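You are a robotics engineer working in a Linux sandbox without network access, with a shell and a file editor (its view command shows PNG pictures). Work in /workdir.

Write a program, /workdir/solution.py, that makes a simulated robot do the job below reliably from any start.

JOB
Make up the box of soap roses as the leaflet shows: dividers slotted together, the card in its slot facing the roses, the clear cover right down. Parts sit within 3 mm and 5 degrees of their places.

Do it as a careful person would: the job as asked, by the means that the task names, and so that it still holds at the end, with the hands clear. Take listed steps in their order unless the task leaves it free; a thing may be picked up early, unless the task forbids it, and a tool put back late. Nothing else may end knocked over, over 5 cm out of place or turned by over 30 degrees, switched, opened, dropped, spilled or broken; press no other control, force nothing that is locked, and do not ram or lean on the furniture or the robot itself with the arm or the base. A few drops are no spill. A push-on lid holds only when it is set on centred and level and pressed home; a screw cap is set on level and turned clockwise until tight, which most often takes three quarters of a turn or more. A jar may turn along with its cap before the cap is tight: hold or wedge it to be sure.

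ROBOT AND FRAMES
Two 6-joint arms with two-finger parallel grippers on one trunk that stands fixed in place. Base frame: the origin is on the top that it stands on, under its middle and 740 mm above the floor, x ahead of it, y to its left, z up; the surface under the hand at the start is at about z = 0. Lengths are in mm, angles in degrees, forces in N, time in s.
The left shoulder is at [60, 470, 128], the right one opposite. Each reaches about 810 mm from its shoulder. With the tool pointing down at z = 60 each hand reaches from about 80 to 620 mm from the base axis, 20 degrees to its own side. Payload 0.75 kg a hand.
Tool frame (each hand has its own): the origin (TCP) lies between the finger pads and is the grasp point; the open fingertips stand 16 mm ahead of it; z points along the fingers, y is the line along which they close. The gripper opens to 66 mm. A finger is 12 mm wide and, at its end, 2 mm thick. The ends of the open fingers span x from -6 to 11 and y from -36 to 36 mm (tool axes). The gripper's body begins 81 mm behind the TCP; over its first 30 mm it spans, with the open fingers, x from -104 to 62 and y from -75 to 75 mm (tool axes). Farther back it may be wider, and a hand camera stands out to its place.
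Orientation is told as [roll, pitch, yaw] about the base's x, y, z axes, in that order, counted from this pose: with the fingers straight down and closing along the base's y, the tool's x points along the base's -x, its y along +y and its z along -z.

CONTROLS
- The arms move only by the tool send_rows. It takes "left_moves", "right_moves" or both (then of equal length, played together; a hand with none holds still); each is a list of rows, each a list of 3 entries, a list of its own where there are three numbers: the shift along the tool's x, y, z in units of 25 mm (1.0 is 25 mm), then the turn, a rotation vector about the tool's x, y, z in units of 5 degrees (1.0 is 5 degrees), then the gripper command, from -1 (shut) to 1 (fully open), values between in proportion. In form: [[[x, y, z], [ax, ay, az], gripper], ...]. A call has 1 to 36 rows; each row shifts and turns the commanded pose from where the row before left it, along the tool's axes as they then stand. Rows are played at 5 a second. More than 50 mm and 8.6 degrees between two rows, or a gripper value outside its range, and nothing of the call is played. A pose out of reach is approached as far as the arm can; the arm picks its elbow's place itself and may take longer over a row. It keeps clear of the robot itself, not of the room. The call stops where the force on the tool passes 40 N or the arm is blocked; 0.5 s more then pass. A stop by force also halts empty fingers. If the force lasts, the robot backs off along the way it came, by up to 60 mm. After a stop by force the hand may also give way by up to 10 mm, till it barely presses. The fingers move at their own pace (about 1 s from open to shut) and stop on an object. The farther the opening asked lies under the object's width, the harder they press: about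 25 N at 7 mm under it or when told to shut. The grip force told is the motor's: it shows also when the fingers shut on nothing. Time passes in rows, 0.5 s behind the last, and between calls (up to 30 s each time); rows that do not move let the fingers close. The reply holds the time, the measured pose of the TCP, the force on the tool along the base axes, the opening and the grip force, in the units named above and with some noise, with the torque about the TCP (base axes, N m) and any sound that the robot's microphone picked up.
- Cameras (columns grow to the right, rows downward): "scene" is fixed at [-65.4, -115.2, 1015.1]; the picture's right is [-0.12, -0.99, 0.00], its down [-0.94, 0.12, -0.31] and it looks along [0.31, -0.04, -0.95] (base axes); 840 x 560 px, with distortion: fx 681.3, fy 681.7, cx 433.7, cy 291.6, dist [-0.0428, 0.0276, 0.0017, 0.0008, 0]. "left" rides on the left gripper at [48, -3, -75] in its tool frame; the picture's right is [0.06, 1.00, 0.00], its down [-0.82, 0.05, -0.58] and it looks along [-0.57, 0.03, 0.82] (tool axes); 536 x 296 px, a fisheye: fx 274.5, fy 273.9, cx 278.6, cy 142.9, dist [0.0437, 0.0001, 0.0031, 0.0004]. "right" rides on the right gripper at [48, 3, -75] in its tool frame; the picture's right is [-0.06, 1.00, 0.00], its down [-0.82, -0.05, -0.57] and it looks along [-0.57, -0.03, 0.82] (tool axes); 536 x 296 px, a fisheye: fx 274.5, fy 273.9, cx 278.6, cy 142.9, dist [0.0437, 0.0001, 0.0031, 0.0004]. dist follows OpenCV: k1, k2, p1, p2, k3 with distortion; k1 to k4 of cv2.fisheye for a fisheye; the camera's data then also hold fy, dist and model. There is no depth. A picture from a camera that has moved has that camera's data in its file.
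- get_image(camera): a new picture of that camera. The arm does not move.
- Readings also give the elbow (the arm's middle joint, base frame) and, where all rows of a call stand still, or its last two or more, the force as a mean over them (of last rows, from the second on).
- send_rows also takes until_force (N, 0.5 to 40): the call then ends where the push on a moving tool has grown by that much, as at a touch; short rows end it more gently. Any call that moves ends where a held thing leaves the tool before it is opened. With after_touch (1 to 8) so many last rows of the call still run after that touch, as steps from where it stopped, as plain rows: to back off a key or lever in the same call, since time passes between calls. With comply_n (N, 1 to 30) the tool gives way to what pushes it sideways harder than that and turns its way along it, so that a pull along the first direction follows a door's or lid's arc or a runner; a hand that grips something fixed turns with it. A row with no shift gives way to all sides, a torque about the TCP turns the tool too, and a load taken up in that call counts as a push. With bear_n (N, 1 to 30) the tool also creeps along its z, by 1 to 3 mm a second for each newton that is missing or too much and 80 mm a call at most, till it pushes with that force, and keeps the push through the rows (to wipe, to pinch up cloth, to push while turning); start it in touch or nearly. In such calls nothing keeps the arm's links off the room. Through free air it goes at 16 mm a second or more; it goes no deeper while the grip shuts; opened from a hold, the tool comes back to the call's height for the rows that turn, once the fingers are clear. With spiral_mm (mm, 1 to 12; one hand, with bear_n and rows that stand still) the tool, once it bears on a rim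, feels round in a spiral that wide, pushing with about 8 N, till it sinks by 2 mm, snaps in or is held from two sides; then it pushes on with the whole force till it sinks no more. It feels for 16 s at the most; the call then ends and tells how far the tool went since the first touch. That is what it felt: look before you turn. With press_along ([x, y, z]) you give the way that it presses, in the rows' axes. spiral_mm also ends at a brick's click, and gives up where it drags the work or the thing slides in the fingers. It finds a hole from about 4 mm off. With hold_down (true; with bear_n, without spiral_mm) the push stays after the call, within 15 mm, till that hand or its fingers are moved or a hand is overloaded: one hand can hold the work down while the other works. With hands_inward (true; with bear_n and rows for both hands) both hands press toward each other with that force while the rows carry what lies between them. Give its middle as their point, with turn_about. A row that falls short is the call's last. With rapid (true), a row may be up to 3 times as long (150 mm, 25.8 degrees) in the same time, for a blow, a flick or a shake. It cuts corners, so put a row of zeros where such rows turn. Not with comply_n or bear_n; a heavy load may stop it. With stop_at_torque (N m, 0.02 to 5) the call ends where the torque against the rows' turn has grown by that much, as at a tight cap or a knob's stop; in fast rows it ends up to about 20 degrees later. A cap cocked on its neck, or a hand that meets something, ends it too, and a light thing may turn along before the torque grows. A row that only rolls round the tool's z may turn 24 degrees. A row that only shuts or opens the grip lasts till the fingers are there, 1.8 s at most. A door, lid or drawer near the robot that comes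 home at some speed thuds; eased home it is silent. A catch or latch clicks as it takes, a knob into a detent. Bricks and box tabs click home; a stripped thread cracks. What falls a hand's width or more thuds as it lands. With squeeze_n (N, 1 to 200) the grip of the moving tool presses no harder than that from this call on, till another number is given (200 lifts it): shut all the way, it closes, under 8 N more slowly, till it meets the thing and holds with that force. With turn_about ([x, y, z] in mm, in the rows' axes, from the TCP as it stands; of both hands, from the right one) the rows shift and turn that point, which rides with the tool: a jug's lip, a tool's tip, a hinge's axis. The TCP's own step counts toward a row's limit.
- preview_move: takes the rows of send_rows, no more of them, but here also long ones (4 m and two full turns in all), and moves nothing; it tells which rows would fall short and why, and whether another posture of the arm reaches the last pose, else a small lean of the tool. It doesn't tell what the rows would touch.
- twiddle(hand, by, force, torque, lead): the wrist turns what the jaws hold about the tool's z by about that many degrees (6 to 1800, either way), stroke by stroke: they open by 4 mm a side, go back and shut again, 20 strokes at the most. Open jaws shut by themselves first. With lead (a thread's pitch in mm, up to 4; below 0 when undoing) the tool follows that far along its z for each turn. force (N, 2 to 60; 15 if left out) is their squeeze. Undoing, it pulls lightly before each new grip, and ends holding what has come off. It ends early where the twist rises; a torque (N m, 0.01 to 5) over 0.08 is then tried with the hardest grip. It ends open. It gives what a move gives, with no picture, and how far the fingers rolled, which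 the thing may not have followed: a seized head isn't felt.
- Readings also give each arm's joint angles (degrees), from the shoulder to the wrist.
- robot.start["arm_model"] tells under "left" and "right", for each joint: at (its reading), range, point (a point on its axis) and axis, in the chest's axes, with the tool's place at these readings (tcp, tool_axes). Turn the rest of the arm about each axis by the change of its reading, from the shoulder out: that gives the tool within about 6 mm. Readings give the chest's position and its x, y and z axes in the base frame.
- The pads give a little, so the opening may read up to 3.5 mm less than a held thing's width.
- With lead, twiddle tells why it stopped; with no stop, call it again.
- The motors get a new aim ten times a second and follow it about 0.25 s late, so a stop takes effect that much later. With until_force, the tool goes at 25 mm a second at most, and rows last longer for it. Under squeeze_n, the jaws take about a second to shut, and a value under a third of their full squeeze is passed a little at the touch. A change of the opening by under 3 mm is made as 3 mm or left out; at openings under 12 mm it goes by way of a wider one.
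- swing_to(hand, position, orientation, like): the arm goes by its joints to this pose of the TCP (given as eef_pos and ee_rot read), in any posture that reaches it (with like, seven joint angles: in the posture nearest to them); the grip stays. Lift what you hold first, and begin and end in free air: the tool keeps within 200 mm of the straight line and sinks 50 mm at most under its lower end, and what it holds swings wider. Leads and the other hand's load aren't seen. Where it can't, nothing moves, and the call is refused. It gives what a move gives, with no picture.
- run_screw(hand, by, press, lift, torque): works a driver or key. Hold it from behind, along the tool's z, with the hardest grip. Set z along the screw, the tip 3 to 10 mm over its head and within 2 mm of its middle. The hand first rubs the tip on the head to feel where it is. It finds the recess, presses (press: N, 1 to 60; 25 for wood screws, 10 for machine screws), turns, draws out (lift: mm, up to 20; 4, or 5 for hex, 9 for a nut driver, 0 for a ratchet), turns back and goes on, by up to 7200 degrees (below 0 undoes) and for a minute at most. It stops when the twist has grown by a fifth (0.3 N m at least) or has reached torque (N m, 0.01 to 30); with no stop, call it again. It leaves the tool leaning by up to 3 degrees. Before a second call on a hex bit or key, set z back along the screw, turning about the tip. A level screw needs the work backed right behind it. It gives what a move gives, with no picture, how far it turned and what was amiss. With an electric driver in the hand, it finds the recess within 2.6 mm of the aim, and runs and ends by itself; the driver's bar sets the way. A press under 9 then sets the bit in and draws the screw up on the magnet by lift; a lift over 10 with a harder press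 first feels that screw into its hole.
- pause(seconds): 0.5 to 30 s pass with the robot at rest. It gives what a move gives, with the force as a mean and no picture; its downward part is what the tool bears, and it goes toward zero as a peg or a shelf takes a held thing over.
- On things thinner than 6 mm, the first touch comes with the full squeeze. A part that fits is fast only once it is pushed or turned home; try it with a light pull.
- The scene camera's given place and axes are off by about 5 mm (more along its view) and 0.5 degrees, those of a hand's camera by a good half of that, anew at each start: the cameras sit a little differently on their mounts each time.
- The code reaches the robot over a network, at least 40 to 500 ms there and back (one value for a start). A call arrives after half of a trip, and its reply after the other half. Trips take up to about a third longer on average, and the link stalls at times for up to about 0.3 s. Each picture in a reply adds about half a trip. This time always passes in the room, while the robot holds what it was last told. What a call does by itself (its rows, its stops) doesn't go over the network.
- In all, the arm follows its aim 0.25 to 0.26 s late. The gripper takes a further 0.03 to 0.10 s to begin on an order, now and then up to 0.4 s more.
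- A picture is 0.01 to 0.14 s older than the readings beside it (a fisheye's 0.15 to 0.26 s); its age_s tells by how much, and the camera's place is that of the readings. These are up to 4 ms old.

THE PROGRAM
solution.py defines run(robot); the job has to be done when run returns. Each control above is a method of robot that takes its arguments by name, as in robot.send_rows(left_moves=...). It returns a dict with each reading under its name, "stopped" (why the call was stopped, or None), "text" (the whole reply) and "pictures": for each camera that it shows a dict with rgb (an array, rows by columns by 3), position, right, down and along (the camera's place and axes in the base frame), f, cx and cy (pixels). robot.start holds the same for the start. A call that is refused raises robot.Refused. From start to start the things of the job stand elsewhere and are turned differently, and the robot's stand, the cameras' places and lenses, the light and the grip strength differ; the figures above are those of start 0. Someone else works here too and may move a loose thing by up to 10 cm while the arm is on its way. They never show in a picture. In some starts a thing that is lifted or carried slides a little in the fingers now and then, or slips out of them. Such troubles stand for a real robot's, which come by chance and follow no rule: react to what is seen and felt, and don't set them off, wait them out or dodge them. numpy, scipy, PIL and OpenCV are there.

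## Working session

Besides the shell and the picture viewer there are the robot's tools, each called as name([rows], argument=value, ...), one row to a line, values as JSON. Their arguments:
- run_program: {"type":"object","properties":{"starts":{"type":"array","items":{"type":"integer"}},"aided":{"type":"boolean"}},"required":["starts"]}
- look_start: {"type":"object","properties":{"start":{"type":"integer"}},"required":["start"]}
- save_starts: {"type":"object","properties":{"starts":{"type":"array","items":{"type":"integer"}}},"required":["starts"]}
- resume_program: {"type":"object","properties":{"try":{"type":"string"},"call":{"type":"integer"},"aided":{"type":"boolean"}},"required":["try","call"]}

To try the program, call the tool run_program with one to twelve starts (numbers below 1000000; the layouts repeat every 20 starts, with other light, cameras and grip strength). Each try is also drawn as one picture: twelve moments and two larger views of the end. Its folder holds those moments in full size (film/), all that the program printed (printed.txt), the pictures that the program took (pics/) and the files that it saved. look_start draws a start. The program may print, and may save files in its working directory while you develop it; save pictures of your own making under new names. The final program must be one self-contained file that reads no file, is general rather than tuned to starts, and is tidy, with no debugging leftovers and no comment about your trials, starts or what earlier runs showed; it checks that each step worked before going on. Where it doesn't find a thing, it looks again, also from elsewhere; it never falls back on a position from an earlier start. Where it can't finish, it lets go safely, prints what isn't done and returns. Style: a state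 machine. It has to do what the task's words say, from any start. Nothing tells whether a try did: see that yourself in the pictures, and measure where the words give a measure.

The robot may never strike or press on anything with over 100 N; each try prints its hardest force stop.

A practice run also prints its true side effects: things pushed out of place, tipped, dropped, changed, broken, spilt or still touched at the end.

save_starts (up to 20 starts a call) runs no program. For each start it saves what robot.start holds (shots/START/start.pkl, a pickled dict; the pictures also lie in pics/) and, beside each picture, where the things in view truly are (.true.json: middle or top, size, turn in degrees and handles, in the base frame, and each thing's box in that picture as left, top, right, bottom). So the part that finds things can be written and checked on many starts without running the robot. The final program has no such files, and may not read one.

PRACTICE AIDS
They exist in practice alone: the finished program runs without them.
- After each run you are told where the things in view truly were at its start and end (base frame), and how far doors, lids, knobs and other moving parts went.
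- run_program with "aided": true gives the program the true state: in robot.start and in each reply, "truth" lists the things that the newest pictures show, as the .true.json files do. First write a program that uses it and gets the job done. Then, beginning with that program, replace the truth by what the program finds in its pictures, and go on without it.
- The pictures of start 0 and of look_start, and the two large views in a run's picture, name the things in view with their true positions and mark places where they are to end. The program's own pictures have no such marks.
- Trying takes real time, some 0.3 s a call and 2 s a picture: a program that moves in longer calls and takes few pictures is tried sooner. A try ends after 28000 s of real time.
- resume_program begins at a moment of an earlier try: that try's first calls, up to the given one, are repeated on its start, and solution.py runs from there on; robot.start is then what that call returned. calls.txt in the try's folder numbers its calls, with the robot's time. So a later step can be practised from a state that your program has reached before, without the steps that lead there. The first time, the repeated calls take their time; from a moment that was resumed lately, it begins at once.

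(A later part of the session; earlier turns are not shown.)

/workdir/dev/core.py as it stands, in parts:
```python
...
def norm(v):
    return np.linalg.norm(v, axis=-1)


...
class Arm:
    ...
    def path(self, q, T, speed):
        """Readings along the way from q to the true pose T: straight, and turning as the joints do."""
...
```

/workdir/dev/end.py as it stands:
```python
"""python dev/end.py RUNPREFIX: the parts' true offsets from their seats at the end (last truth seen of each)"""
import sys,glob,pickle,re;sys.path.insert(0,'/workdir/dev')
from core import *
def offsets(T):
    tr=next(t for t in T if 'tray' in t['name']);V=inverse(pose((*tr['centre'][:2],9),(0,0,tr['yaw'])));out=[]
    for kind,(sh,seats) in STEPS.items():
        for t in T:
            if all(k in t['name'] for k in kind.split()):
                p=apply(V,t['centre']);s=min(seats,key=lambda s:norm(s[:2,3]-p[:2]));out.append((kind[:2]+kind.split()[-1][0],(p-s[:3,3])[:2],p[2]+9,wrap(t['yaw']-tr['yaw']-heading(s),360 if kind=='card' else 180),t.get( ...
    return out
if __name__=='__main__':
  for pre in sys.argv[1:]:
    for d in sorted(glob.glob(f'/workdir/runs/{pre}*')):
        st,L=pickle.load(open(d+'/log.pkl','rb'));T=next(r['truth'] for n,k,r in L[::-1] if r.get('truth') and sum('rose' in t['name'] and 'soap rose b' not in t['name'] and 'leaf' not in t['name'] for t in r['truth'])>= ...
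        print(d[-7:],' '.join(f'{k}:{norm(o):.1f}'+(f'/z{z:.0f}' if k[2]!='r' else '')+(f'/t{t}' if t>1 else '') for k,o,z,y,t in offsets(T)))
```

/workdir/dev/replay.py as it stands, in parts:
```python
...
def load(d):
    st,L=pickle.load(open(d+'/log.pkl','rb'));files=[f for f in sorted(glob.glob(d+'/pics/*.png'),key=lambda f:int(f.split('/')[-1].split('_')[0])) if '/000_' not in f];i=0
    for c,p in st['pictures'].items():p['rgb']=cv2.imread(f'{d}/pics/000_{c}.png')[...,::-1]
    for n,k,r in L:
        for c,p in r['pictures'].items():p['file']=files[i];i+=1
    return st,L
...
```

```bash
cd /workdir && export OMP_NUM_THREADS=1 OPENBLAS_NUM_THREADS=1; cat dev/log.sh dev/t47.py; bash dev/log.sh 029_start319 270 345 | cut -c1-220 | head -150
```

```text
#!/bin/bash
# dev/log.sh RUN [from [to]] [grep -v pattern]
awk -v a=${2:-0} -v b=${3:-99999} '{if(match($0,/^\[[0-9]+\]/)){n=substr($0,2,RLENGTH-2)+0}; if(n>=a&&n<=b)print}' /workdir/runs/$1/debug.txt | grep -v '^ ' | grep -Ev "${4:-^$}" | sed 's/confirm //; s/long divider/L/g; s/short divider /S/g; s/pink rose /P/g; s/purple rose /V/g; s/ tray \[.*\]$//; s/  */ /g; s/\[ /[/g' | cut -c1-170
import sys,glob,pickle;sys.path.insert(0,'/workdir/dev')
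from core import *
from end import offsets
d=glob.glob(f'/workdir/runs/{sys.argv[1]}*')[0];st,L=pickle.load(open(d+'/log.pkl','rb'))
lines=open(d+'/debug.txt').read().split('\n')
for i in range(int(sys.argv[2])-1,min(len(L),int(sys.argv[3]))):
    n,k,r=L[i];T=r.get('truth') or []
    tr=[t for t in T if 'tray' in t['name']]
    if n=='send_rows' and tr:
        o=offsets(T)
        print(i+1,tr[0]['centre'],tr[0]['yaw'],'t',tr[0]['tilt'],' '.join(f'{k}{v.round(1)}z{z:.0f}y{y:.0f}t{t}' for k,v,z,y,t in o if k in('coc','cac')),'roses',' '.join(f'{norm(v):.1f}' for k,v,z,y,t in o if k[2]=='r'))
    for l in lines:
        if l.startswith(f'[{i+1}]') and any(w in l for w in ('sight','down','!!')):print('      ',l[:150])
[270] P2 True 60/60 29/29 31/31
[270] before grip P2 [-154.6 -16.8 20.5] -89.4 r-0.0 p0.0 true [-156. -17. 21.] 27 t0
[274] down 9 [0.9 -0.5 -0.5]
[275] down 0 [0. -1.1 -0.7]
[275] at grip [0.01 -1.07 -0.7 -0.43 0.03 -0.25]
[276] shut 44.9 [-0.92 -0.17 -2.64 -0.23 0.22 -0.26]
[278] P2 True 46/46 28/28 18/18
[278] lifted P2 [-153.4 -18.7 36.2] -89.5 r-1.1 p0.8 true [-154. -19. 35.] 27 t1
[278] == carry
[280] tray True 87/96 24/32 63/65
[280] P2 True 46/46 28/28 18/18
[280] sight P2 [-63.3 27.2 76. ] -45.2 r0.2 p0.5 true [-64. 28. 75.] 68 t1
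[280] == line_up
[283] tray True 61/70 24/31 37/38
[283] P2 True 46/46 28/28 18/18
[283] sight P2 [-62.9 28.2 67.9] -44.7 r0.1 p0.1 true [-64. 29. 67.] 69 t0
[284] down 31 [1. -0.6 1.1]
[286] == set_in
[287] down 22 [-1.9 -0.5 -0.5]
[288] down 13 [-0.9 0.7 0.7]
[289] down 5 [0.1 -0.4 -1.6]
[290] down 0 [0.7 -0.4 0. ]
[290] release P2 [-62.6 29.7 31. ] -45.1 r-0.1 p0.2 true [-64. 30. 30.] 68 t0
[290] == draw_out
[290] let go 52.0 2.36
[294] == check
[295] tray True 108/120 37/47 71/73
[295] P2 True 60/60 30/30 30/30
[295] sight P2 [-63.1 29.5 31. ] 0.0 r-0.0 p0.0 true [-64. 30. 31.] 68 t0
[295] misfit P2 0.53
[295] == choose
[295] plan 0.85 V2 [63. -35.] right [0. 0. 24.5 0. -12. 0. ] True
[295] == pick
[297] V2 False 0/60 0/30 0/30
[297] V2 False 0/60 0/30 0/30 x4
[297] !! the V2 is not where it should be
[297] == recover
[298] == get_ready
[298] == search
[302] tray True 74/77 38/40 37/38
[304] tray True 98/106 26/28 71/78
[304] search V2 1.0 [253.21 -16.6 0.04] [8. -87.]
[304] == choose
[304] plan 0.71 V2 [63. -35.] right [0. 0. 24.5 0. 0. 0. ] True
[304] == pick
[307] V2 True 40/60 19/30 21/30
[309] V2 True 47/60 21/31 26/29
[309] before grip V2 [-133.7 -50.1 20.4] -89.4 r-0.0 p0.0 true [-131. -53. 20.] 39 t74
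[311] down 9 [-0.5 1.3 1.2]
[312] down 0 [-0.7 -0.3 -0.5]
[312] at grip [-0.75 -0.32 -0.51 -0.24 0.09 -0.07]
[313] shut 48.1 [-0.45 -0.61 -1.12 -0.23 0.08 0.12]
[315] V2 None 23/48 15/28 8/20
[315] lifted V2 [-131.1 -51.9 39.9] 15.9 r-0.4 p-0.5 true [-127. -49. 39.] 34 t75
[315] == carry
[318] tray True 116/131 44/50 72/80
[318] V2 None 26/48 17/28 9/20
[318] V2 True 47/51 27/28 20/23 x4
[318] sight V2 [56.1 -37.9 76.3] -44.7 r0.4 p0.4 true [57. -34. 80.] -27 t74
[318] == line_up
[320] tray True 113/128 38/42 75/86
[320] V2 True 47/51 27/28 20/23
[320] sight V2 [62.3 -35.8 67. ] -44.8 r0.1 p0.3 true [64. -31. 71.] -27 t74
[321] down 31 [-1.1 -0.4 0.8]
[327] == set_in
[328] down 22 [-1.1 0.4 0.8]
[329] down 13 [-1.3 0.2 -1.2]
[330] down 5 [0.4 0.5 0.7]
[334] down 0 [0.8 0. -0. ]
[334] release V2 [63. -34.1 31. ] -45.3 r-0.1 p0.2 true [64. -30. 36.] -28 t75
[334] == draw_out
[334] let go 52.0 1.87
[338] == check
[339] tray True 178/196 58/62 120/135
[339] V2 True 40/60 22/30 18/30
[339] sight V2 [65.4 -35.5 31. ] 0.0 r0.0 p-0.0 true [67. -31. 31.] -29 t73
[339] misfit V2 2.44
[339] == choose
[339] plan 1.47 V3 [-63. -35.] left [0. 0. 24.5 0. -12. 0. ] True
[339] == pick
[342] V3 True 60/60 30/30 30/30
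[344] V3 True 60/60 28/28 32/32
[344] before grip V3 [-287.5 81.7 20.4] -89.0 r-0.0 p0.0 true [-287. 82. 20.] 70 t0
```

```bash
cd /workdir && export OMP_NUM_THREADS=1 OPENBLAS_NUM_THREADS=1; python - <<'EOF'
import pickle
st,L=pickle.load(open('runs/029_start319/log.pkl','rb'))
prev=None
for i,(n,k,r) in enumerate(L):
    T=r.get('truth') or []
    s=[(t['name'][:6],t['centre'],t.get('tilt',0)) for t in T if 'soap rose' in t['name'] and t['name'][0]=='p' and t.get('tilt',0)>3]
    if s and s!=prev: print(i+1,n,s, r.get('text','').split('sound')[-1][:60] if 'sound' in r.get('text','') else '')
    prev=s or prev
EOF
```

```text
259 send_rows [('purple', [258.0, -15.0, 31.0], 65), ('pink s', [285.0, 11.0, 58.0], 13)] 
260 send_rows [('purple', [252.0, -15.0, 29.0], 74), ('pink s', [285.0, 11.0, 44.0], 13)] 
261 send_rows [('purple', [251.0, -16.0, 29.0], 74), ('pink s', [285.0, 10.0, 37.0], 13)] 
262 send_rows [('purple', [250.0, -17.0, 29.0], 74), ('pink s', [285.0, 10.0, 32.0], 13)] 
263 send_rows [('purple', [250.0, -17.0, 29.0], 74)] 
276 send_rows [('purple', [248.0, -16.0, 29.0], 74)] 
313 send_rows [('purple', [252.0, -17.0, 29.0], 74)] 
314 send_rows [('purple', [252.0, -20.0, 48.0], 75)] 
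316 send_rows [('purple', [267.0, -203.0, 91.0], 74)] 
317 send_rows [('purple', [268.0, -204.0, 89.0], 74)] 
318 get_image [('purple', [267.0, -204.0, 89.0], 74)] 
319 send_rows [('purple', [270.0, -211.0, 81.0], 74)] 
320 get_image [('purple', [270.0, -211.0, 80.0], 74)] 
321 send_rows [('purple', [269.0, -212.0, 76.0], 74)] 
322 send_rows [('purple', [270.0, -211.0, 76.0], 75)] 
323 send_rows [('purple', [269.0, -212.0, 75.0], 74)] 
324 send_rows [('purple', [270.0, -212.0, 75.0], 74)] 
325 send_rows [('purple', [270.0, -212.0, 74.0], 74)] 
326 send_rows [('purple', [272.0, -211.0, 76.0], 75)] 
327 send_rows [('purple', [271.0, -210.0, 76.0], 75)] 
328 send_rows [('purple', [269.0, -211.0, 67.0], 74)] 
329 send_rows [('purple', [269.0, -211.0, 56.0], 74)] 
330 send_rows [('purple', [271.0, -211.0, 50.0], 74)] 
331 send_rows [('purple', [271.0, -212.0, 48.0], 75)] 
332 send_rows [('purple', [271.0, -211.0, 50.0], 75)] 
333 send_rows [('purple', [270.0, -211.0, 48.0], 74)] 
334 send_rows [('purple', [271.0, -211.0, 45.0], 75)] 
335 send_rows [('purple', [271.0, -213.0, 40.0], 73)] 
336 send_rows [('purple', [270.0, -214.0, 40.0], 73)] 
441 send_rows [('purple', [270.0, -213.0, 39.0], 74)] 
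442 send_rows [('purple', [268.0, -214.0, 62.0], 74)] 
444 send_rows [('purple', [266.0, -205.0, 88.0], 74)] 
446 send_rows [('purple', [269.0, -204.0, 77.0], 74)] 
448 send_rows [('purple', [269.0, -204.0, 73.0], 74)] 
449 send_rows [('purple', [270.0, -204.0, 64.0], 74)] 
450 send_rows [('purple', [269.0, -204.0, 55.0], 74)] 
451 send_rows [('purple', [269.0, -204.0, 46.0], 74)] 
452 send_rows [('purple', [269.0, -204.0, 41.0], 74)] 
453 send_rows [('purple', [268.0, -204.0, 39.0], 74)] 
492 send_rows [('purple', [268.0, -204.0, 40.0], 73)] 
493 send_rows [('purple', [269.0, -203.0, 40.0], 73)] 
496 send_rows [('purple', [270.0, -203.0, 40.0], 73)] 
```

```bash
cd /workdir && export OMP_NUM_THREADS=1 OPENBLAS_NUM_THREADS=1; bash dev/log.sh 029_start319 232 270 | cut -c1-220 | head -80; python - <<'EOF'
import pickle
st,L=pickle.load(open('runs/029_start319/log.pkl','rb'))
for i,(n,k,r) in enumerate(L):
    if 243<=i+1<=270:
        T=r.get('truth') or []
        print(i+1,n,[x for x in k if 'moves' in x],'L',r.get('left_eef_pos'),r.get('left_gripper_width'),'R',r.get('right_eef_pos'),[(t['name'][:2],t['centre'],t.get('tilt',0)) for t in T if 'soap rose' in t['name'] and t['name'][0]=='p' and abs(t['centre'][1])<130])
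EOF
```

```text
[232] tray True 102/117 26/32 76/85
[232] P1 True 37/37 17/17 20/20
[232] sight P1 [62.9 28.7 69.6] 44.9 r0.1 p-0.2 true [63. 29. 70.] -20 t0
[233] down 31 [0.6 1.2 0.4]
[235] == set_in
[236] down 22 [0.2 0.4 -0.4]
[237] down 13 [-0.3 0.4 0.4]
[238] down 5 [-0.2 0.3 -0.3]
[239] down 0 [-0. 0.6 0.2]
[239] release P1 [62.4 29. 31.2] 45.1 r-0.1 p-0.1 true [63. 30. 31.] -20 t0
[239] == draw_out
[239] let go 52.0 5.53
[243] == check
[244] tray True 158/176 31/42 127/135
[244] P1 True 35/35 17/17 18/18
[244] sight P1 [62.9 29.4 31. ] 0.0 r0.0 p-0.0 true [63. 29. 31.] -20 t0
[244] misfit P1 0.38
[244] == choose
[244] plan 4.1 P2 [-63. 29.] left [0. 0. 24.5 0. 0. 0. ] False
[244] == pick
[247] P2 True 54/60 27/30 27/30
[249] P2 True 59/60 29/29 30/31
[249] before grip P2 [-286.6 148.2 20.4] 88.0 r-0.0 p0.0 true [-287. 149. 21.] 20 t0
[253] down 9 [0.7 -0.7 1.2]
[254] down 0 [0.3 -0.2 -0.5]
[254] at grip [0.33 -0.17 -0.48 -0.01 0.01 -0.13]
[255] shut 44.5 [-0.55 0.38 -3.55 0.29 0.22 -0.12]
[257] P2 True 44/45 27/28 17/17
[257] lifted P2 [-288.2 147. 36.4] 87.5 r-0.7 p-0.5 true [-288. 148. 36.] 20 t1
[257] == relay
[257] relay at [290.13 7.52 9. ]
[260] down 12 [0.5 0.4 -1.2]
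[261] down 4 [0.7 -0.1 -0.1]
[262] down -2 [0.7 -0.3 0.9]
[265] == choose
[265] plan 0.6 P2 [-63. 29.] right [0. 0. 24.5 0. 0. 0. ] True
[265] == pick
[268] P2 True 60/60 30/30 30/30
[270] P2 True 60/60 29/29 31/31
[270] before grip P2 [-154.6 -16.8 20.5] -89.4 r-0.0 p0.0 true [-156. -17. 21.] 27 t0
243 send_rows ['right_moves'] L [206.7, 347.1, 247.9] 65.9 R [328.8, -214.4, 109.4] [('pu', [270.0, -8.0, 29.0], 0)]
244 get_image [] L None None R None [('pu', [270.0, -8.0, 29.0], 0)]
245 send_rows ['right_moves'] L [206.7, 347.1, 247.9] 65.9 R [238.1, -430.5, 261.2] [('pu', [270.0, -8.0, 29.0], 0)]
246 send_rows ['left_moves'] L [463.4, 148.2, 131.1] 65.9 R [238.3, -430.7, 262.8] [('pu', [270.0, -8.0, 29.0], 0)]
247 get_image [] L None None R None [('pu', [270.0, -8.0, 29.0], 0)]
248 send_rows ['left_moves'] L [451.0, 143.4, 86.9] 58.0 R [238.5, -430.7, 263.8] [('pu', [270.0, -8.0, 29.0], 0)]
249 get_image [] L None None R None [('pu', [270.0, -8.0, 29.0], 0)]
250 send_rows ['left_moves'] L [450.4, 141.0, 66.9] 58.0 R [238.5, -430.7, 264.0] [('pu', [270.0, -8.0, 29.0], 0)]
251 send_rows ['left_moves'] L [450.1, 142.8, 63.8] 58.0 R [238.5, -430.8, 264.1] [('pu', [270.0, -8.0, 29.0], 0)]
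252 send_rows ['left_moves'] L [449.7, 143.0, 65.3] 58.0 R [238.5, -430.8, 264.2] [('pu', [270.0, -8.0, 29.0], 0)]
253 send_rows ['left_moves'] L [450.7, 141.8, 56.4] 58.0 R [238.5, -430.8, 264.3] [('pu', [270.0, -8.0, 29.0], 0)]
254 send_rows ['left_moves'] L [450.3, 142.4, 45.7] 58.0 R [238.5, -430.7, 264.4] [('pu', [270.0, -8.0, 29.0], 0)]
255 send_rows ['left_moves'] L [449.5, 142.9, 42.7] 44.5 R [238.5, -430.8, 264.5] [('pu', [270.0, -8.0, 29.0], 0)]
256 send_rows ['left_moves'] L [448.7, 143.3, 57.9] 44.5 R [238.5, -430.8, 264.6] [('pu', [270.0, -8.0, 29.0], 0)]
257 get_image [] L None None R None [('pu', [270.0, -8.0, 29.0], 0)]
258 send_rows ['left_moves'] L [322.5, 37.7, 115.0] 44.5 R [238.5, -430.9, 264.9] [('pu', [270.0, -8.0, 29.0], 0), ('pi', [314.0, 37.0, 103.0], 1)]
259 send_rows ['left_moves'] L [295.0, 14.6, 64.6] 43.9 R [238.5, -431.1, 265.1] [('pu', [258.0, -15.0, 31.0], 65), ('pi', [285.0, 11.0, 58.0], 13)]
260 send_rows ['left_moves'] L [294.8, 14.4, 51.1] 43.9 R [238.5, -431.1, 265.1] [('pu', [252.0, -15.0, 29.0], 74), ('pi', [285.0, 11.0, 44.0], 13)]
261 send_rows ['left_moves'] L [295.0, 14.0, 44.2] 43.9 R [238.5, -431.1, 265.1] [('pu', [251.0, -16.0, 29.0], 74), ('pi', [285.0, 10.0, 37.0], 13)]
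262 send_rows ['left_moves'] L [295.0, 13.9, 39.2] 43.9 R [238.4, -431.1, 265.1] [('pu', [250.0, -17.0, 29.0], 74), ('pi', [285.0, 10.0, 32.0], 13)]
263 send_rows ['left_moves'] L [295.3, 14.3, 38.7] 57.8 R [238.4, -431.1, 265.2] [('pu', [250.0, -17.0, 29.0], 74), ('pi', [284.0, 9.0, 30.0], 0)]
264 send_rows ['left_moves'] L [296.8, 13.8, 46.5] 57.8 R [238.4, -431.1, 265.2] [('pu', [250.0, -17.0, 29.0], 74), ('pi', [284.0, 9.0, 30.0], 0)]
265 send_rows ['left_moves'] L [297.5, 13.8, 71.8] 57.8 R [238.4, -431.2, 265.2] [('pu', [250.0, -17.0, 29.0], 74), ('pi', [284.0, 9.0, 30.0], 0)]
266 send_rows ['left_moves'] L [206.6, 347.8, 247.3] 57.8 R [238.4, -431.2, 265.2] [('pu', [250.0, -17.0, 29.0], 74), ('pi', [284.0, 9.0, 30.0], 0)]
267 send_rows ['right_moves'] L [206.2, 348.3, 246.9] 57.8 R [276.3, 14.8, 118.9] [('pu', [250.0, -17.0, 29.0], 74), ('pi', [284.0, 9.0, 30.0], 0)]
268 get_image [] L None None R None [('pu', [250.0, -17.0, 29.0], 74), ('pi', [284.0, 9.0, 30.0], 0)]
269 send_rows ['right_moves'] L [206.0, 348.6, 246.7] 57.8 R [290.3, 8.7, 83.1] [('pu', [250.0, -17.0, 29.0], 74), ('pi', [284.0, 9.0, 30.0], 0)]
270 get_image [] L None None R None [('pu', [250.0, -17.0, 29.0], 74), ('pi', [284.0, 9.0, 30.0], 0)]
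```

```bash
cd /workdir && cat src/i_plan.py
```

```text
# ---------------------------------------------------------------- choosing hands and grips

def pinch(along, height, lean):
    """The tool's pose on a part, with the fingertips at that place."""
    return tool_pose((along, 0, height), 0, lean) @ pose(-FINGER_TIP)


def plate_grips(height, offsets, facings=(0,)):
    """Grips on a plate's top edge; those towards its ends keep higher, over the clips in which it stands."""
    return [(abs(along) / 35 + (along > 0) * 0.5 + (lean / 25) ** 2,
             turn(z=facing) @ pinch(along, height + (abs(along) > 20) * (1.5 + lean / 20), lean))
            for along, lean, facing in itertools.product(offsets, (0, 10, 20, 30), facings)]


def middle_grips(height):
    return [((lean / 16) ** 2, pinch(0, height, lean)) for lean in (0, 12, 24)]


@dataclass
class Handling:
    grips: list         # (cost, the tool's pose on the part)
    spins: tuple        # the turns that leave the part looking the same
    width: float        # between the pads
    approach: float     # the opening before it is gripped
    release: float      # the opening that lets it go
    entry: float        # how high above its seat it first meets the box
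    squeeze: float = 200

    def holds(self, opening):
        """Whether shut jaws with this opening have the part between them."""
        return 0.7 * self.width - 0.9 < opening < 1.2 * self.width + 3


ROSE = Handling(middle_grips(24.5), tuple(range(0, 360, 15)), 46, 58, 52, 28, 5)
HANDLING = {
    "long divider": Handling(plate_grips(15.5, (0, -15, -46)), (0, 180), 2, 22, 12, 25.5),
    "short divider": Handling(plate_grips(15.5, (-17, -28, -40, 17)), (0, 180), 2, 22, 12, 28),
    "card": Handling(plate_grips(43, (0,), (0, 180)), (0,), 1, 22, 10, 25.5),
    "pink rose": ROSE,
    "purple rose": ROSE,
    "cover": Handling(middle_grips(COVER_TOP + 3), (0, 180), 14, 40, 30, 26),
}
HOVER = 40.0
DETOUR = 3.5    # the cost of passing a part from one hand to the other


@dataclass
class Task:
    name: str
    seat: np.ndarray
    hand: str
    grip: np.ndarray
    direct: bool                # else it is passed to the other hand
    end: np.ndarray = None      # the seat, turned the way in which the part goes in


class Planner(Lookout):
    """Works out which hand takes which part to which seat, and with what grip."""

    def stance(self, arm, gap, T, handling, grip, opening):
        """The handiest way to hold a part that stands at T: its cost, and the spin that it takes."""
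        options = []
        for spin in handling.spins if norm((T[:3, 3] - arm.chain.shoulder)[:2]) < 760 else ():
            tool = T @ turn(z=spin) @ grip
            cost = self.strain(arm, raised(tool, HOVER))
            if cost < np.inf and (room := gap(tool, opening)) > 0.5:
                options.append((cost + max(0, 7 - room) ** 2 / 7 + self.unrest * self.dice.random(), turn(z=spin)))
        return min(options, key=lambda option: option[0], default=(np.inf, None))

    def costs(self, hand, T, handling, opening, skip):
        arm = self.arms[hand]
        gap = self.gauge(arm, [*skip, *HANDS], load=False)
        return np.array([self.stance(arm, gap, T, handling, grip, opening)[0] for _, grip in handling.grips])

    def standing(self, name):
        """A part's pose as it is to be gripped: a plate that leans in its clips counts as upright."""
        T = self.world.pose(name)
        if name == "cover":
            return T
        return pose(apply(T, (0, 0, 4)) - (0, 0, 4), (0, 0, heading(T)))

    def approach(self, name):
        """The opening with which the hand comes to a part; there is less room in the tray."""
        handling = HANDLING[KIND[name]]
        return handling.release if self.world.holders[name] == "tray" else handling.approach

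    def plan(self, names, seats):
        """The first task of the best pairing of like parts with seats."""
        handling, tray = HANDLING[KIND[names[0]]], self.world.pose("tray")
        own = np.array([cost + self.unrest * self.dice.random() for cost, _ in handling.grips])
        picks = {(hand, name): own + self.costs(hand, self.standing(name), handling, self.approach(name), [name])
                 for hand in HANDS for name in names}
        places = {(hand, i): self.costs(hand, tray @ seat, handling, handling.release, names)
                  for hand in HANDS for i, seat in enumerate(seats)}

        def best(name, i):
            options = []
            for hand, direct in itertools.product(HANDS, (True, False)):
                rest = places[hand, i] if direct else (own + places[OTHER[hand], i]).min() + DETOUR
                total = picks[hand, name] + rest
                if direct or handling is ROSE:
                    options.append((total.min(), Task(name, seats[i], hand, handling.grips[total.argmin()][1], direct)))
            return min(options, key=lambda option: option[0])

        pairings = ([best(name, i) for i, name in enumerate(order)] for order in itertools.permutations(names))
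        pairing = min(pairings, key=lambda tasks: sum(min(cost, 30) for cost, _ in tasks))
        cost, task = min(pairing, key=lambda option: option[0])
        say("plan", cost, task.name, task.seat[:2, 3], task.hand, twist(task.grip @ pose(FINGER_TIP) @ DOWN), task.direct)  #D
        if cost == np.inf:
            raise OutOfReach(f"no hand can bring the {task.name} to its seat")
        return task

    def free_places(self, name):
        """Points of the board, and the room that there is round each for a part."""
        grid = apply(self.board, lattice(np.arange(-300, 301, 10), np.arange(-220, 11, 10), [8]))
        solids = [(self.world.pose(other), SHAPES[other]) for other in self.world.anchors if other != name]
        room = np.min([shape.distance(apply(inverse(T), grid)) for T, shape in solids + self.clips], 0)
        return grid - (0, 0, 8), room

    def relay_place(self, task):
        """A free place on the board at which both hands can hold a rose."""
        arm = self.arms[task.hand]
        grid, room = self.free_places(task.name)
        reach = np.max([norm((grid - self.arms[hand].chain.shoulder)[:, :2]) for hand in HANDS], 0)
        penalty = np.maximum(0, reach - 530) + 3 * np.maximum(0, 50 - room) + 1e3 * (room < 33)
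        gap = self.gauge(arm, load=False)
        for point in grid[np.argsort(penalty)[:min(20, (penalty < 1e3).sum())]]:
            T = pose(point)
            cost, spin = self.stance(arm, gap, T, ROSE, task.grip, ROSE.approach)
            if cost + self.costs(OTHER[task.hand], T, ROSE, ROSE.approach, [task.name]).min() < 6:
                return T @ spin
        raise OutOfReach("there is no free place to pass a rose on")
```

```bash
cd /workdir && export OMP_NUM_THREADS=1 OPENBLAS_NUM_THREADS=1; python - <<'EOF'
import pickle
st,L=pickle.load(open('runs/029_start319/log.pkl','rb'))
prev=None
for i,(n,k,r) in enumerate(L[:260]):
    T=r.get('truth') or []
    s=[t['centre'] for t in T if t['name'].startswith('purple') and t['centre'][0]<280 and -60<t['centre'][1]<100]
    if s and s!=prev: print(i+1,n,r.get('clock'),s,r.get('left_eef_pos'),r.get('right_eef_pos'))
    prev=s or prev
EOF
bash dev/log.sh 029_start314 270 420 | grep -v 'True' | cut -c1-200 | head -120
```

```text
1 get_image None [[245.0, 70.0, 29.0]] None None
215 send_rows 440.1 [[270.0, -8.0, 29.0]] [206.8, 347.0, 247.8] [244.4, 137.1, 82.2]
259 send_rows 538.0 [[258.0, -15.0, 31.0]] [295.0, 14.6, 64.6] [238.5, -431.1, 265.1]
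260 send_rows 540.2 [[252.0, -15.0, 29.0]] [294.8, 14.4, 51.1] [238.5, -431.1, 265.1]
[270] down 18.6 [0.7 -0.1 -0.5]
[271] down 13.7 [0.6 -0.4 -0.9]
[272] sight card [0. 65.2 53.1] 0.0 r0.1 p-0.2 true [0.9 63.5 53. ] 0 t1
[272] slip [0.57 0.53]
[273] down 8.8 [-0.5 0.1 0.9]
[274] down 3.9 [0.3 0.6 1.2]
[275] down 0 [0.5 0.4 0.1]
[277] sight card [0.8 63.7 40.1] -0.3 r-0.0 p-0.5 true [0.9 63.5 39. ] 0 t0
[281] == check
[283] sight card [1. 63.9 39.6] -0.3 r0.2 p0.0 true [0.9 63.5 39. ] 0 t0
[286] card None 31/58 7/22 24/36
[286] misfit card 7.68
[286] == choose
[286] == pick
[290] before grip card [-5.5 63.2 39.6] 0.2 r-1.1 p-0.0 true [0.9 63.5 39. ] 0 t0
[294] down 9 [0.1 -1. 1.8]
[295] down 0 [-2. 0.4 1.3]
[296] at grip [-0.83 0.51 -1.63 0.08 0.17 -0.1 ]
[297] shut 0.0 [-0.82 0.4 -1.92 -0. 0.12 -0.29]
[299] lifted card [-5.4 60.6 63.3] -0.4 r-0.5 p0.4 true [1.4 64.4 62. ] -1 t1
[299] == carry
[303] sight card [6. 62.5 88. ] 0.1 r-0.3 p-0.3 true [6.8 66. 88. ] 0 t0
[303] == line_up
[307] sight card [0.4 63.8 73. ] -0.0 r0.1 p0.0 true [2. 67.5 75. ] 0 t0
[308] down 28.5 [-1.1 0.3 -0.8]
[310] == slide_in
[311] down 23.5 [0.6 0.9 1.5]
[312] down 18.6 [1.1 2.3 4.7]
[313] down 13.7 [0.5 1.8 1.2]
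[314] card None 24/52 24/49 0/3
[314] sight card [3.1 67.9 61.8] -0.1 r0.4 p0.5 true [2.9 69.3 56. ] 0 t1
[314] slip [7.65 6.68]
[314] !! the card has caught on an edge
[314] == recover
[315] == get_ready
[315] == search
[315] == carry
[320] sight card [0.4 65.3 83.3] -0.2 r0.1 p-0.8 true [-0.4 65.4 83. ] 0 t0
[320] == line_up
[323] sight card [0.1 63.8 73.2] -0.2 r-0.0 p0.1 true [0. 64. 73.] 0 t1
[324] down 28.5 [-0.5 -0.5 0.5]
[328] == slide_in
[329] down 23.5 [-0.7 0.6 1.7]
[330] down 18.6 [-0.6 0.6 2.6]
[331] down 13.7 [0.5 1.5 1. ]
[332] sight card [1.1 66.9 55.5] -0.3 r0.3 p0.1 true [0.5 64.9 54. ] 0 t0
[332] slip [1.32 0.56]
[333] down 8.8 [0. 2.2 1.7]
[334] down 3.9 [0.2 1.9 1. ]
[335] down 0 [0.5 1.9 1.1]
[337] sight card [1.4 63.7 40.4] 0.1 r0.2 p-0.3 true [2.3 63.9 40. ] 0 t1
[341] == check
[343] sight card [1. 64.1 39.5] -0.3 r0.2 p-0.0 true [0.9 63.5 39. ] 0 t0
[346] card None 40/82 12/49 28/33
[346] card None 41/82 13/49 28/33 x4
[348] misfit card 3.5
[348] == choose
[348] == pick
[352] before grip card [1.1 63.5 39.5] 0.2 r-1.3 p-0.1 true [0.9 63.5 39. ] 0 t0
[354] down 9 [0.8 -0.4 -0.2]
[355] down 0 [0.6 -0.4 -0.3]
[355] at grip [0.6 -0.4 -0.34 -0.11 -0.07 0.17]
[356] shut 0.0 [0.59 -0.6 -0.64 -0.11 -0.06 0.17]
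[358] lifted card [0.5 61.2 62. ] 0.3 r-0.3 p-0.0 true [0.5 64.9 61. ] 0 t1
[358] == carry
[362] sight card [0.7 65.8 85.1] -0.0 r-0.0 p-0.7 true [1. 65.8 85. ] 0 t1
[362] == line_up
[365] sight card [-0.5 64.5 73.6] 0.0 r0.1 p0.1 true [-0.8 64.5 74. ] 0 t0
[366] down 28.5 [-0.1 0.5 0.7]
[366] == slide_in
[367] down 23.5 [0.9 0.3 1.2]
[368] down 18.6 [-0.2 0.1 0.4]
[369] down 13.7 [0.1 0.5 1.1]
[370] sight card [1.1 65.3 55.1] -0.8 r0.0 p-0.8 true [0. 64. 55.] 0 t0
[370] slip [0.19 1.06]
[371] down 8.8 [-1. 1.3 -0.5]
[372] down 3.9 [-0.5 1.6 0.4]
[373] down 0 [-0.6 1.4 0.2]
[375] sight card [-0.4 64.2 39.5] 0.2 r-0.1 p0.6 true [0. 64. 39.] 0 t1
[379] == check
[381] sight card [-0.9 64.8 39.6] 0.1 r1.4 p-0.0 true [0. 64. 39.] 0 t0
[384] card None 28/58 5/21 23/37
[384] misfit card 11.93
[384] == choose
[384] == pick
[388] before grip P3 [64.8 189.7 20.5] -29.3 r-0.0 p-0.0 true [66.2 187.4 21. ] 62 t0
[394] down 9 [-0.1 -0.7 0.6]
[395] down 0 [0.4 -0.6 -0.6]
[395] at grip [0.38 -0.57 -0.6 0.09 -0.11 -0.06]
[396] shut 44.8 [-0.71 -2.17 -3.52 -0.5 0.3 -0.05]
[398] lifted P3 [63.3 187.4 43.3] -29.4 r-1.0 p0.2 true [64.3 186.2 42. ] 62 t1
[398] == carry
[400] sight P3 [-0.7 -32.6 81.3] -45.2 r0.1 p0.7 true [-1.8 -32.2 81. ] 46 t1
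[400] == line_up
[403] sight P3 [0.5 -35. 67.1] -45.1 r0.1 p-0.2 true [0.3 -34.5 67. ] 46 t1
[404] down 31 [-0.1 -0.3 -0.7]
[404] == set_in
[405] down 22 [-1.4 0. 0.3]
[406] down 13 [0.4 0.1 -0.2]
[407] down 5 [0.5 -0.2 1.3]
[409] down 0 [0.1 0.1 0.6]
[409] release P3 [0.1 -34.9 31.6] -44.9 r-0.3 p-0.0 true [-1. -34.9 31. ] 46 t0
[409] == draw_out
[409] let go 52.0 2.75
[413] == check
[414] sight P3 [0.1 -34.9 31. ] 0.0 r0.0 p0.0 true [-1. -34.9 31. ] 46 t0
[414] misfit P3 0.17
[414] == choose
[414] == pick
[418] before grip P1 [130.6 313.2 20.5] -29.4 r-0.0 p-0.0 true [132.3 310.8 21. ] -18 t0
```

```bash
cd /workdir && cat src/h_lookout.py src/e_search.py
```

```text
# ---------------------------------------------------------------- finding and measuring the things

SURVEY = [("right", tool_pose((230, -160, 240), 0, -15)), ("right", tool_pose((250, -340, 250), 0, -15)),
          ("right", tool_pose((300, -290, 260), -90, -15)), ("right", tool_pose((300, -130, 230), 70)),
          ("left", tool_pose((230, 130, 240), 0, -15)), ("left", tool_pose((330, 290, 240), -80, -10)),
          ("left", tool_pose((240, 0, 230), -20, -5)), ("left", tool_pose((230, 260, 250), 0, -15)),
          ("right", tool_pose((230, -460, 260), 0, -15)), ("right", tool_pose((300, -400, 250), 110, -15))]
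LEAST_RATING = {"cover": 0.45, "card": 0.75}


def is_rose(name):
    return isinstance(SHAPES[name], Rose)


def doubt(name):
    """How far a part may be from where a search puts it: plates lean, the cover may tilt."""
    if is_rose(name):
        return np.r_[5, 5, 0.3, 0, 0, 0]
    return np.r_[5, 5, 3, 2.5, 2.5, 3] if name == "cover" else np.r_[5, 5, 0.2, 2.5, 0.1, 3]


def middle(name):
    return np.array([0, 0, {"tray": FLOOR, "cover": 55, "card": 30}.get(name, 20)])


def nearer_hand(point):
    return "left" if point[1] > 0 else "right"


class Lookout(Bench):
    """Searches for things with the hand cameras and keeps their poses up to date."""

    def __init__(self, robot):
        super().__init__(robot)
        self.calibrated = set()

    def spot(self, name):
        return apply(self.world.pose(name), middle(name))

    def measure_mount(self, arm):
        """Finds how a camera sits on its hand, with the fingers lit from three sides; ends with the arm parked."""
        pictures = [arm.picture()]
        for T in (between(arm.tool, PARKED[arm.hand], 0.5) @ turn(z=70), PARKED[arm.hand]):
            self.travel(arm, T, least=0)
            pictures.append(arm.picture())
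        self.parked.add(arm.hand)
        self.world.find_mount(pictures)
        say("mount", arm.hand, self.world.x[self.world.slots[arm.hand][12:18]])  #D

    def shoot(self, arm):
        picture = arm.picture()
        if self.world.sigma(arm.hand)[12:15].max() > 0.08 and arm.opening > FULL_OPENING - 2:
            self.world.fit(picture, None, 6)
        return picture

    def overview(self, hand, T):
        arm = self.take_turn(hand)
        self.open_if_empty(arm)
        self.travel(arm, T)
        return self.shoot(arm)

    def view(self, hand, point, distance, slant, yaws=ALL_ROUND):
        arm = self.take_turn(hand)
        self.aim_camera(arm, point, distance, slant, yaws)
        return self.shoot(arm)

    def second_view(self, hand, point, distance, slant):
        """A view from another side than the one that the hand has now."""
        yaw = heading(self.arms[hand].tool @ DOWN)
        for turns in ((-110, -80, -50, 50, 80, 110), (-30, -15, 15, 30)):
            with contextlib.suppress(OutOfReach):
                return self.view(hand, point, distance, slant, yaw + np.array(turns))
        return self.view(hand, point, distance, slant)

    def confirm(self, pictures, name, slack=None, guess=None):
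        """Fits a thing, which may have shifted by the slack or more, to pictures; tells whether it is there."""
        for scale in (0,) if slack is None else (1, 4):
            twin, fits = self.world.clone(), []
            if scale:
                twin.loosen(name, slack * scale)
            for picture in pictures:
                twin.loosen(picture.hand, np.full(6, 0.25 * (scale > 1)))
                fits.append(twin.fit(picture, name, 16 + 2 * scale, guess))
                say("", show=(twin, picture, [name]))  #D
            there = sum(fits, Fit()).there
            if name == "tray" and any(fit.there is False for fit in fits):
                there = False
            say("confirm", name, there, sum(fits, Fit()), *[f"x{scale}"] * (scale > 1))  #D
            if there:
                self.world.adopt(twin)
                break
        for picture in pictures:
            self.world.register(picture)
        return there

    def tray_in(self, picture, near, half):
        self.world.register(picture)
        rating, guess = search_tray(picture, near, half, empty=not self.world.fixtures)
        say("tray search", rating, twist(guess)[[0, 1, 5]])  #D
        if "tray" in self.world.anchors and abs(wrap(heading(guess) - heading(self.world.pose("tray")))) > 90:
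            guess = guess @ turn(z=180)
        return guess if rating > 0.6 else None

    def measure_tray(self, hand, near):
        """Looks for the tray round a place and tells its front from its back; says whether that worked."""
        first = self.view(hand, near, 320, 8)
        guess = self.tray_in(first, near, 210)
        if guess is None:
            return False
        second = self.second_view(hand, guess[:3, 3], 270, 12)
        twin = self.world.clone()
        guesses = [guess] if twin.fixtures else [guess, guess @ turn(z=180)]
        best, *others = twin.choose([first, second], "tray", guesses, STANDING * 40)
        say("tray", best, "|", others, twist(twin.pose("tray"))[[0, 1, 5]], show=(twin, second, ["tray"]))  #D
        if not best.there or any(best.merit < other.merit + 0.05 for other in others):
            return False
        self.world.adopt(twin)
        self.balance(hand, [first, second])
        return True

    def balance(self, hand, pictures):
        """Ends a hand's calibration by taking out its camera's colour cast, as the empty tray's floor shows it."""
        if hand not in self.calibrated:
            floor = apply(self.world.pose("tray"), lattice(np.arange(-60, 61, 8), np.arange(-36, 37, 8), [FLOOR]))
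            colours = np.vstack([rgb[seen] for rgb, seen in (picture.sample(floor) for picture in pictures)])
            self.arms[hand].gains = np.clip(CREAM * np.median(colours[:, 1:2] / (colours + 1e-3), 0), 0.8, 1.25)
            self.calibrated.add(hand)
            say("gains", hand, self.arms[hand].gains)  #D

    def find_tray(self):
        """Searches for the tray with the free hands: where it last was, and then all over the bench."""
        hands = [hand for hand in HANDS if not self.held(hand)]
        if "tray" in self.world.anchors:
            near = self.spot("tray")
            for hand in sorted(hands, key=lambda hand: hand != nearer_hand(near)):
                with contextlib.suppress(OutOfReach):
                    if self.measure_tray(hand, near):
                        return
        for hand, T in SURVEY:
            guess = self.tray_in(self.overview(hand, T), (300, -130), 300) if hand in hands else None
            with contextlib.suppress(OutOfReach):
                if guess is not None and self.measure_tray(hand, guess[:3, 3]):
                    return
        raise Lost("tray")

    def calibrate(self, hand):
        """Has the arm's errors measured against the tray before the arm is first relied on."""
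        for slant in (10, 25):
            if hand in self.calibrated:
                return
            picture = self.view(hand, self.spot("tray"), 320, slant)
            guess = self.tray_in(picture, self.spot("tray"), 180)
            if guess is None or norm(guess[:2, 3] - self.spot("tray")[:2]) > 45:
                continue
            if self.confirm([picture], "tray", guess=guess):
                second = self.second_view(hand, self.spot("tray"), 270, 20)
                if self.confirm([second], "tray", STANDING * 0.1):
                    self.balance(hand, [picture, second])
        if hand not in self.calibrated:
            raise Lost("tray")

    def missing(self):
        return [name for name in KIND if name not in self.world.anchors]

    def note_found(self, name, T):
        """Puts a part on what is under it: the tray, the board or the table."""
        local = inverse(self.world.pose("tray")) @ T
        if (np.abs(local[:2, 3]) < (INNER, POCKET + 5)).all():
            self.world.put(name, raised(local, FLOOR), doubt(name), "tray")
        else:
            beside = is_rose(name) and bool(self.clips) and self.on_board(T[:3, 3]) < 0
            self.world.put(name, raised(T, -BOARD_TOP * beside), doubt(name))

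    def recognise(self, pictures):
        """Puts the missing parts where these pictures show them; returns the weak matches."""
        world, hints = self.world, []
        for picture in pictures:
            world.register(picture)

        def vacant(places):
            points = np.c_[places, np.full(len(places), BOARD_TOP + 20)]
            free = (places[:, 0] > 70) & (self.before_leaflet(points) > -30) & (np.abs(places[:, 1]) < 700)
            for other in world.anchors:
                if SHAPES[other].colour in (STEPS[kind][0].colour, "red"):
                    free &= SHAPES[other].distance(apply(inverse(world.pose(other)), points)) > 15
            return free

        for kind in sorted(STEPS, key=lambda kind: kind != "cover"):
            names = [name for name in self.missing() if KIND[name] == kind]
            for name, (rating, T) in zip(names, PATTERNS[kind].search(pictures, vacant, len(names)) if names else []):
                say("search", name, rating, twist(T)[[0, 1, 5]], off_truth(name, T))  #D
                if rating > LEAST_RATING.get(kind, 0.7):
                    self.note_found(name, T)
                elif rating > 0.15:
                    hints.append((name, rating, T))
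        return hints

    def close_up(self, hand, name, T, tried=()):
        """A picture of a part at T from the side on which it shows best, but not along the yaws tried."""
        distance, slant = (190, 10) if is_rose(name) else (320 if name == "cover" else 230, 35)
        front = heading(T) + np.r_[45:136:22.5]
        sides = [front] * (name == "card") + [np.r_[front, front + 180]] * (not is_rose(name))
        for yaws in sides + [ALL_ROUND]:
            fresh = [yaw for yaw in yaws if all(abs(wrap(yaw - other)) > 35 for other in tried)]
            with contextlib.suppress(OutOfReach):
                return self.view(hand, apply(T, middle(name)), distance, slant, fresh)
        raise OutOfReach(f"the {hand} camera cannot get a view of the {name}")

    def follow_up(self, name, T):
        """Takes a closer look at a weak match; one that stays weak counts if the part's outline fits it."""
        picture = self.close_up(nearer_hand(T[:3, 3]), name, T)
        for other, rating, U in self.recognise([picture]):
            if other == name and rating > 0.5:
                self.note_found(name, U)
                if not self.confirm([picture], name, STANDING * 2):
                    self.world.forget(name)
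        return picture

    def look_round(self, places):
        """Pictures of the places given and then of the whole bench, each with whether enough has been seen."""
        for place in places:
            with contextlib.suppress(OutOfReach):
                yield self.view(nearer_hand(place), place, 330, 10), False
                yield self.second_view(nearer_hand(place), place, 300, 25), True
        for count, (hand, T) in enumerate(SURVEY, 1):
            self.calibrate(hand)
            yield self.overview(hand, T), count >= 6

    def survey(self, places=()):
        """Looks till all parts are found, and takes a closer look where one might be."""
        pictures, visited = [], []
        for picture, enough in self.look_round(places):
            pictures.append(picture)
            self.confirm([picture], "tray", STANDING * 0.1)
            for name, _, T in self.recognise(pictures) if enough else ():
                if name in self.missing() and all(norm(T[:3, 3] - other) > 30 for other in visited):
                    visited.append(T[:3, 3])
                    with contextlib.suppress(OutOfReach):
                        pictures.append(self.follow_up(name, T))
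            if not self.missing():
                return
        raise Trouble("not found: " + ", ".join(self.missing()))


# ---------------------------------------------------------------- finding things

def plan_grid(centre, half, step):
    """A square of points on a level plane."""
    u = np.arange(-half, half + step / 2, step)
    return np.stack(np.meshgrid(u, u, [0.0], indexing="ij"), -1)[:, :, 0] + centre


def search_tray(picture, centre, half, empty):
    """The best match for the tray's dark rim: its score and its pose, which may be turned round."""
    step = 3.0
    grid = plan_grid((centre[0], centre[1], BOARD_TOP + RIM - 2), half, step)
    rgb, seen = picture.sample(grid)
    value = rgb.max(2)
    dark = np.clip((0.55 - value / np.percentile(value[seen], 70)) / 0.15, 0, 1) * seen
    dark = dark.astype(np.float32)
    rim = (cv2.dilate(dark, np.ones((3, 3), np.uint8)) - 0.55) * seen
    light = (0.35 - dark) * seen
    patch, best = plan_grid((0, 0, 0), 150, step), (-np.inf, None)
    for yaw in np.arange(0, 180, 3.0):
        local = apply(turn(z=-yaw), patch)
        out = np.maximum(np.abs(local[..., 0]) - 94, np.abs(local[..., 1]) - 66)
        score = 0
        for image, weight, area in ((rim, 2.0, np.abs(out) < 2), (light, 0.7 * empty, (out < -14) & (out > -40)),
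                                    (light, 0.7 if empty else 1.0, (out > 16) & (out < 26))):
            score = score + weight * cv2.filter2D(image.astype(np.float32), -1, area / area.sum(),
                                                  borderType=cv2.BORDER_CONSTANT)
        at = np.unravel_index(score.argmax(), score.shape)
        if score[at] > best[0]:
            best = score[at], pose((*grid[at][:2], BOARD_TOP), (0, 0, yaw))
    return best


class Pattern:
    """Groups of points of a standing thing that have a colour (weight above 0) or lack it."""

    def __init__(self, colour, height, period, groups, faces=()):
        self.colour, self.height, self.period, self.groups = colour, height, period, groups
        self.faces = faces      # of a plate: the sides along its y from which it can be told

    def worth(self, picture, places):
        """How much a picture counts for each place: a plate cannot be told edge-on."""
        sight = unit(picture.camera[:3, 3] - np.c_[places[:, :2], np.full(len(places), BOARD_TOP + self.height)])
        yaws = np.radians(places[:, 2:])
        facing = np.cos(yaws) * sight[:, 1:2] - np.sin(yaws) * sight[:, :1]
        return sum(ramp(side * facing, 0.15, 0.3) for side in self.faces) if self.faces else 1

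    def rate(self, pictures, places):
        """For places (x, y, yaw), the evidence from -1 to 1; what is out of sight counts as 0."""
        cos, sin = np.cos(np.radians(places[:, 2:])), np.sin(np.radians(places[:, 2:]))
        total, worths = 0, [self.worth(picture, places) for picture in pictures]
        for colour, weight, (x, y, z) in ((c, w, p.T) for c, w, p in self.groups):
            points = np.stack(np.broadcast_arrays(places[:, :1] + cos * x - sin * y,
                                                  places[:, 1:2] + sin * x + cos * y, BOARD_TOP + z), -1)
            samples = [picture.sample(points, picture.masks[colour]) for picture in pictures]
            voices = [seen * worth for (_, seen), worth in zip(samples, worths)]
            votes = sum((2 * values - 1) * voice for (values, _), voice in zip(samples, voices))
            total = total + weight * (votes / np.maximum(1, sum(voices))).mean(1)
        return total / sum(abs(weight) for _, weight, _ in self.groups)

    def search(self, pictures, allowed, count=1, apart=35):
        """The best places, as (rating, pose), among those whose middle is allowed."""
        seeds = np.vstack([p.on_plane(np.argwhere((p.masks[self.colour] > 0.6) & p.free)[:, ::-1],
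                                      BOARD_TOP + self.height) for p in pictures])
        seeds = np.unique(np.rint(seeds[:, :2] / 5), axis=0) * 5
        seeds = seeds[allowed(seeds)]
        yaws = np.arange(0, self.period, 6.0)
        seeds = seeds[::len(seeds) * len(yaws) // 30000 + 1]
        places = np.c_[np.repeat(seeds, len(yaws), 0), np.tile(yaws, len(seeds))]
        ratings, found = self.rate(pictures, places) if len(places) else [], []
        while len(places) and len(found) < count + 2:
            best = places[ratings.argmax()]
            for step in (2.0, 0.7):
                near = best + lattice(*[np.arange(-3, 4) * step] * 2, np.arange(-2, 3) * step)
                close = self.rate(pictures, near)
                best = near[close > close.max() - 0.01].mean(0)
            found.append((close.max(), pose((*best[:2], BOARD_TOP), (0, 0, best[2]))))
            far = norm(places[:, :2] - best[:2]) > apart
            places, ratings = places[far], ratings[far]
        return sorted(found, key=lambda hit: -hit[0])[:count]


def divider_pattern(length):
    along, end = np.linspace(-1, 1, 10) * (length / 2 - 5), length / 2
    return Pattern("gold", 17, 180, [
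        ("gold", 3, lattice(along, [0], [13, 23])),
        ("gold", 1, lattice([5 - end, end - 5], [0], [7, 15, 23])),
        ("gold", -1, lattice(along[::2], [0], [-9, 38])),
        ("gold", -1.5, lattice([-end - 6, end + 6, -end - 16, end + 16], [0], [15]))], (-1, 1))


def rose_pattern(colour):
    return Pattern(colour, 26, 1, [(colour, 2, np.r_[circle(17, 26), circle(8, 34, 6)]),
                                   (colour, -1, circle(33, 26))])


PATTERNS = {
    "long divider": divider_pattern(187),
    "short divider": divider_pattern(125),
    "card": Pattern("ink", 23, 360, [
        ("script", 1, lattice([-2, 2], [0], [21, 25])),
        ("script", 1, lattice([-16, -8, 8, 16], [0], [46])),
        ("ink", -1, np.r_[lattice([-28, -14, 14, 28], [0], [16, 24, 33]), lattice([0], [0], [8, 35])]),
        ("white", 2, np.r_[lattice([-30, -14, 14, 30], [0], [16, 25, 34]), lattice([-30, 30], [0], [44, 52])]),
        ("white", -1.5, np.r_[lattice([-44, 44], [0], [10, 28, 46]), lattice([-25, 0, 25], [0], [-9, 68])])], (-1,)),
    "pink rose": rose_pattern("pink"),
    "purple rose": rose_pattern("purple"),
    "cover": Pattern("red", COVER_TOP + 8, 180, [
        ("red", 3, lattice([-90, -75, -60, -45, 45, 60, 75, 90], [0], [COVER_TOP])),
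        ("red", 1, lattice([-26, 26], [-9, 9], [COVER_TOP + 10])),
        ("red", -1, lattice([-80, -60, 60, 80], [-14, 14], [COVER_TOP])),
        ("red", -0.5, lattice([-115, 115], [0], [COVER_TOP + 3]))]),
}
```

```bash
cd /workdir && export OMP_NUM_THREADS=1 OPENBLAS_NUM_THREADS=1; cat > dev/t54.py <<'EOF'
"""jumps of loose things while no hand holds anything"""
import sys,glob,pickle,os,numpy as np
for d in sorted(glob.glob('/workdir/runs/0[12]*')):
    if not os.path.exists(d+'/log.pkl'):continue
    try: st,L=pickle.load(open(d+'/log.pkl','rb'))
    except Exception as e: continue
    if not st.get('truth'):continue
    known=[dict(name=t['name'],c=np.array(t['centre']),i=0) for t in st['truth']]
    pos={h:np.array(st[h+'_eef_pos']) for h in('left','right')};ev=[];hist=[]
    for i,(n,k,r) in enumerate(L):
        for h in pos:
            if r.get(h+'_eef_pos'):pos[h]=np.array(r[h+'_eef_pos'])
        hist.append({h:pos[h].copy() for h in pos})
        T=r.get('truth') or []
        for name in {t['name'] for t in T}:
            if 'kraft' in name or 'leaflet' in name: continue
            now=[t for t in T if t['name']==name];old=[o for o in known if o['name']==name]
            pairs=sorted(((np.linalg.norm(np.array(t['centre'])-o['c']),a,b) for a,t in enumerate(now) for b,o in enumerate(old)))
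            ua,ub=set(),set()
            for dist,a,b in pairs:
                if a in ua or b in ub:continue
                ua.add(a);ub.add(b);o=old[b];c=np.array(now[a]['centre'])
                low=min(np.linalg.norm(H[h]-o['c']) for H in hist[max(0,o['i']-1):i+1] for h in H)
                if dist>20 and abs(c[2]-o['c'][2])<3 and low>38 and dist<120 and i-o['i']<4:
                    ev.append(f"[{i+1}] {name} {o['c'][:2]}->{c[:2]} d{dist:.0f} hand {low:.0f} tilt {now[a].get('tilt')}")
                o['c']=c;o['i']=i
            for a,t in enumerate(now):
                if a not in ua:known.append(dict(name=name,c=np.array(t['centre']),i=i))
    if ev:print(d[14:],'; '.join(ev))
EOF
timeout 550 python dev/t54.py | cut -c1-260
```

```text
016_start0 [28] gift tray [ 296. -169.]->[ 293. -241.] d72 hand 142 tilt 0
017_start10 [547] purple soap rose [247. 145.]->[337. 137.] d90 hand 118 tilt 0
018_start1 [193] pink soap rose [255.  72.]->[329.  38.] d81 hand 53 tilt 0
018_start11 [246] pink soap rose [462. 143.]->[442.  94.] d53 hand 60 tilt 0
018_start13 [260] purple soap rose [254.  55.]->[314.  73.] d63 hand 76 tilt 0
018_start6 [240] purple soap rose [390. 121.]->[394.  84.] d37 hand 82 tilt 0
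019_start34 [354] pink soap rose [235. -21.]->[254. -77.] d59 hand 47 tilt 0
020_start20 [221] purple soap rose [385. 120.]->[376.  90.] d31 hand 75 tilt 0; [222] purple soap rose [376.  90.]->[369.  64.] d27 hand 79 tilt 0
020_start23 [274] pink soap rose [227. 122.]->[302. 150.] d80 hand 59 tilt 0
020_start30 [326] purple soap rose [259.  14.]->[324.  -1.] d67 hand 59 tilt 0
021_start76 [205] pink soap rose [248.  48.]->[328.  29.] d82 hand 58 tilt 0
021_start78 [280] pink soap rose [266.   3.]->[324.  33.] d65 hand 45 tilt 0
021_start79 [396] purple soap rose [383. 140.]->[292. 116.] d94 hand 58 tilt 0
022_start78 [262] purple soap rose [258.  85.]->[342.  37.] d97 hand 83 tilt 0
023_start104 [388] purple soap rose [389. 144.]->[420.  65.] d85 hand 83 tilt 0
023_start98 [370] purple soap rose [328. 154.]->[264.  99.] d84 hand 85 tilt 0
024_start102 [314] purple soap rose [344. 172.]->[384. 117.] d68 hand 53 tilt 0
027_start224 [192] pink soap rose [256.   0.]->[345. -10.] d90 hand 58 tilt 0
029_start318 [189] pink soap rose [257.  15.]->[304. -10.] d53 hand 55 tilt 0
029_start319 [215] purple soap rose [245.  70.]->[270.  -8.] d82 hand 76 tilt 0
```

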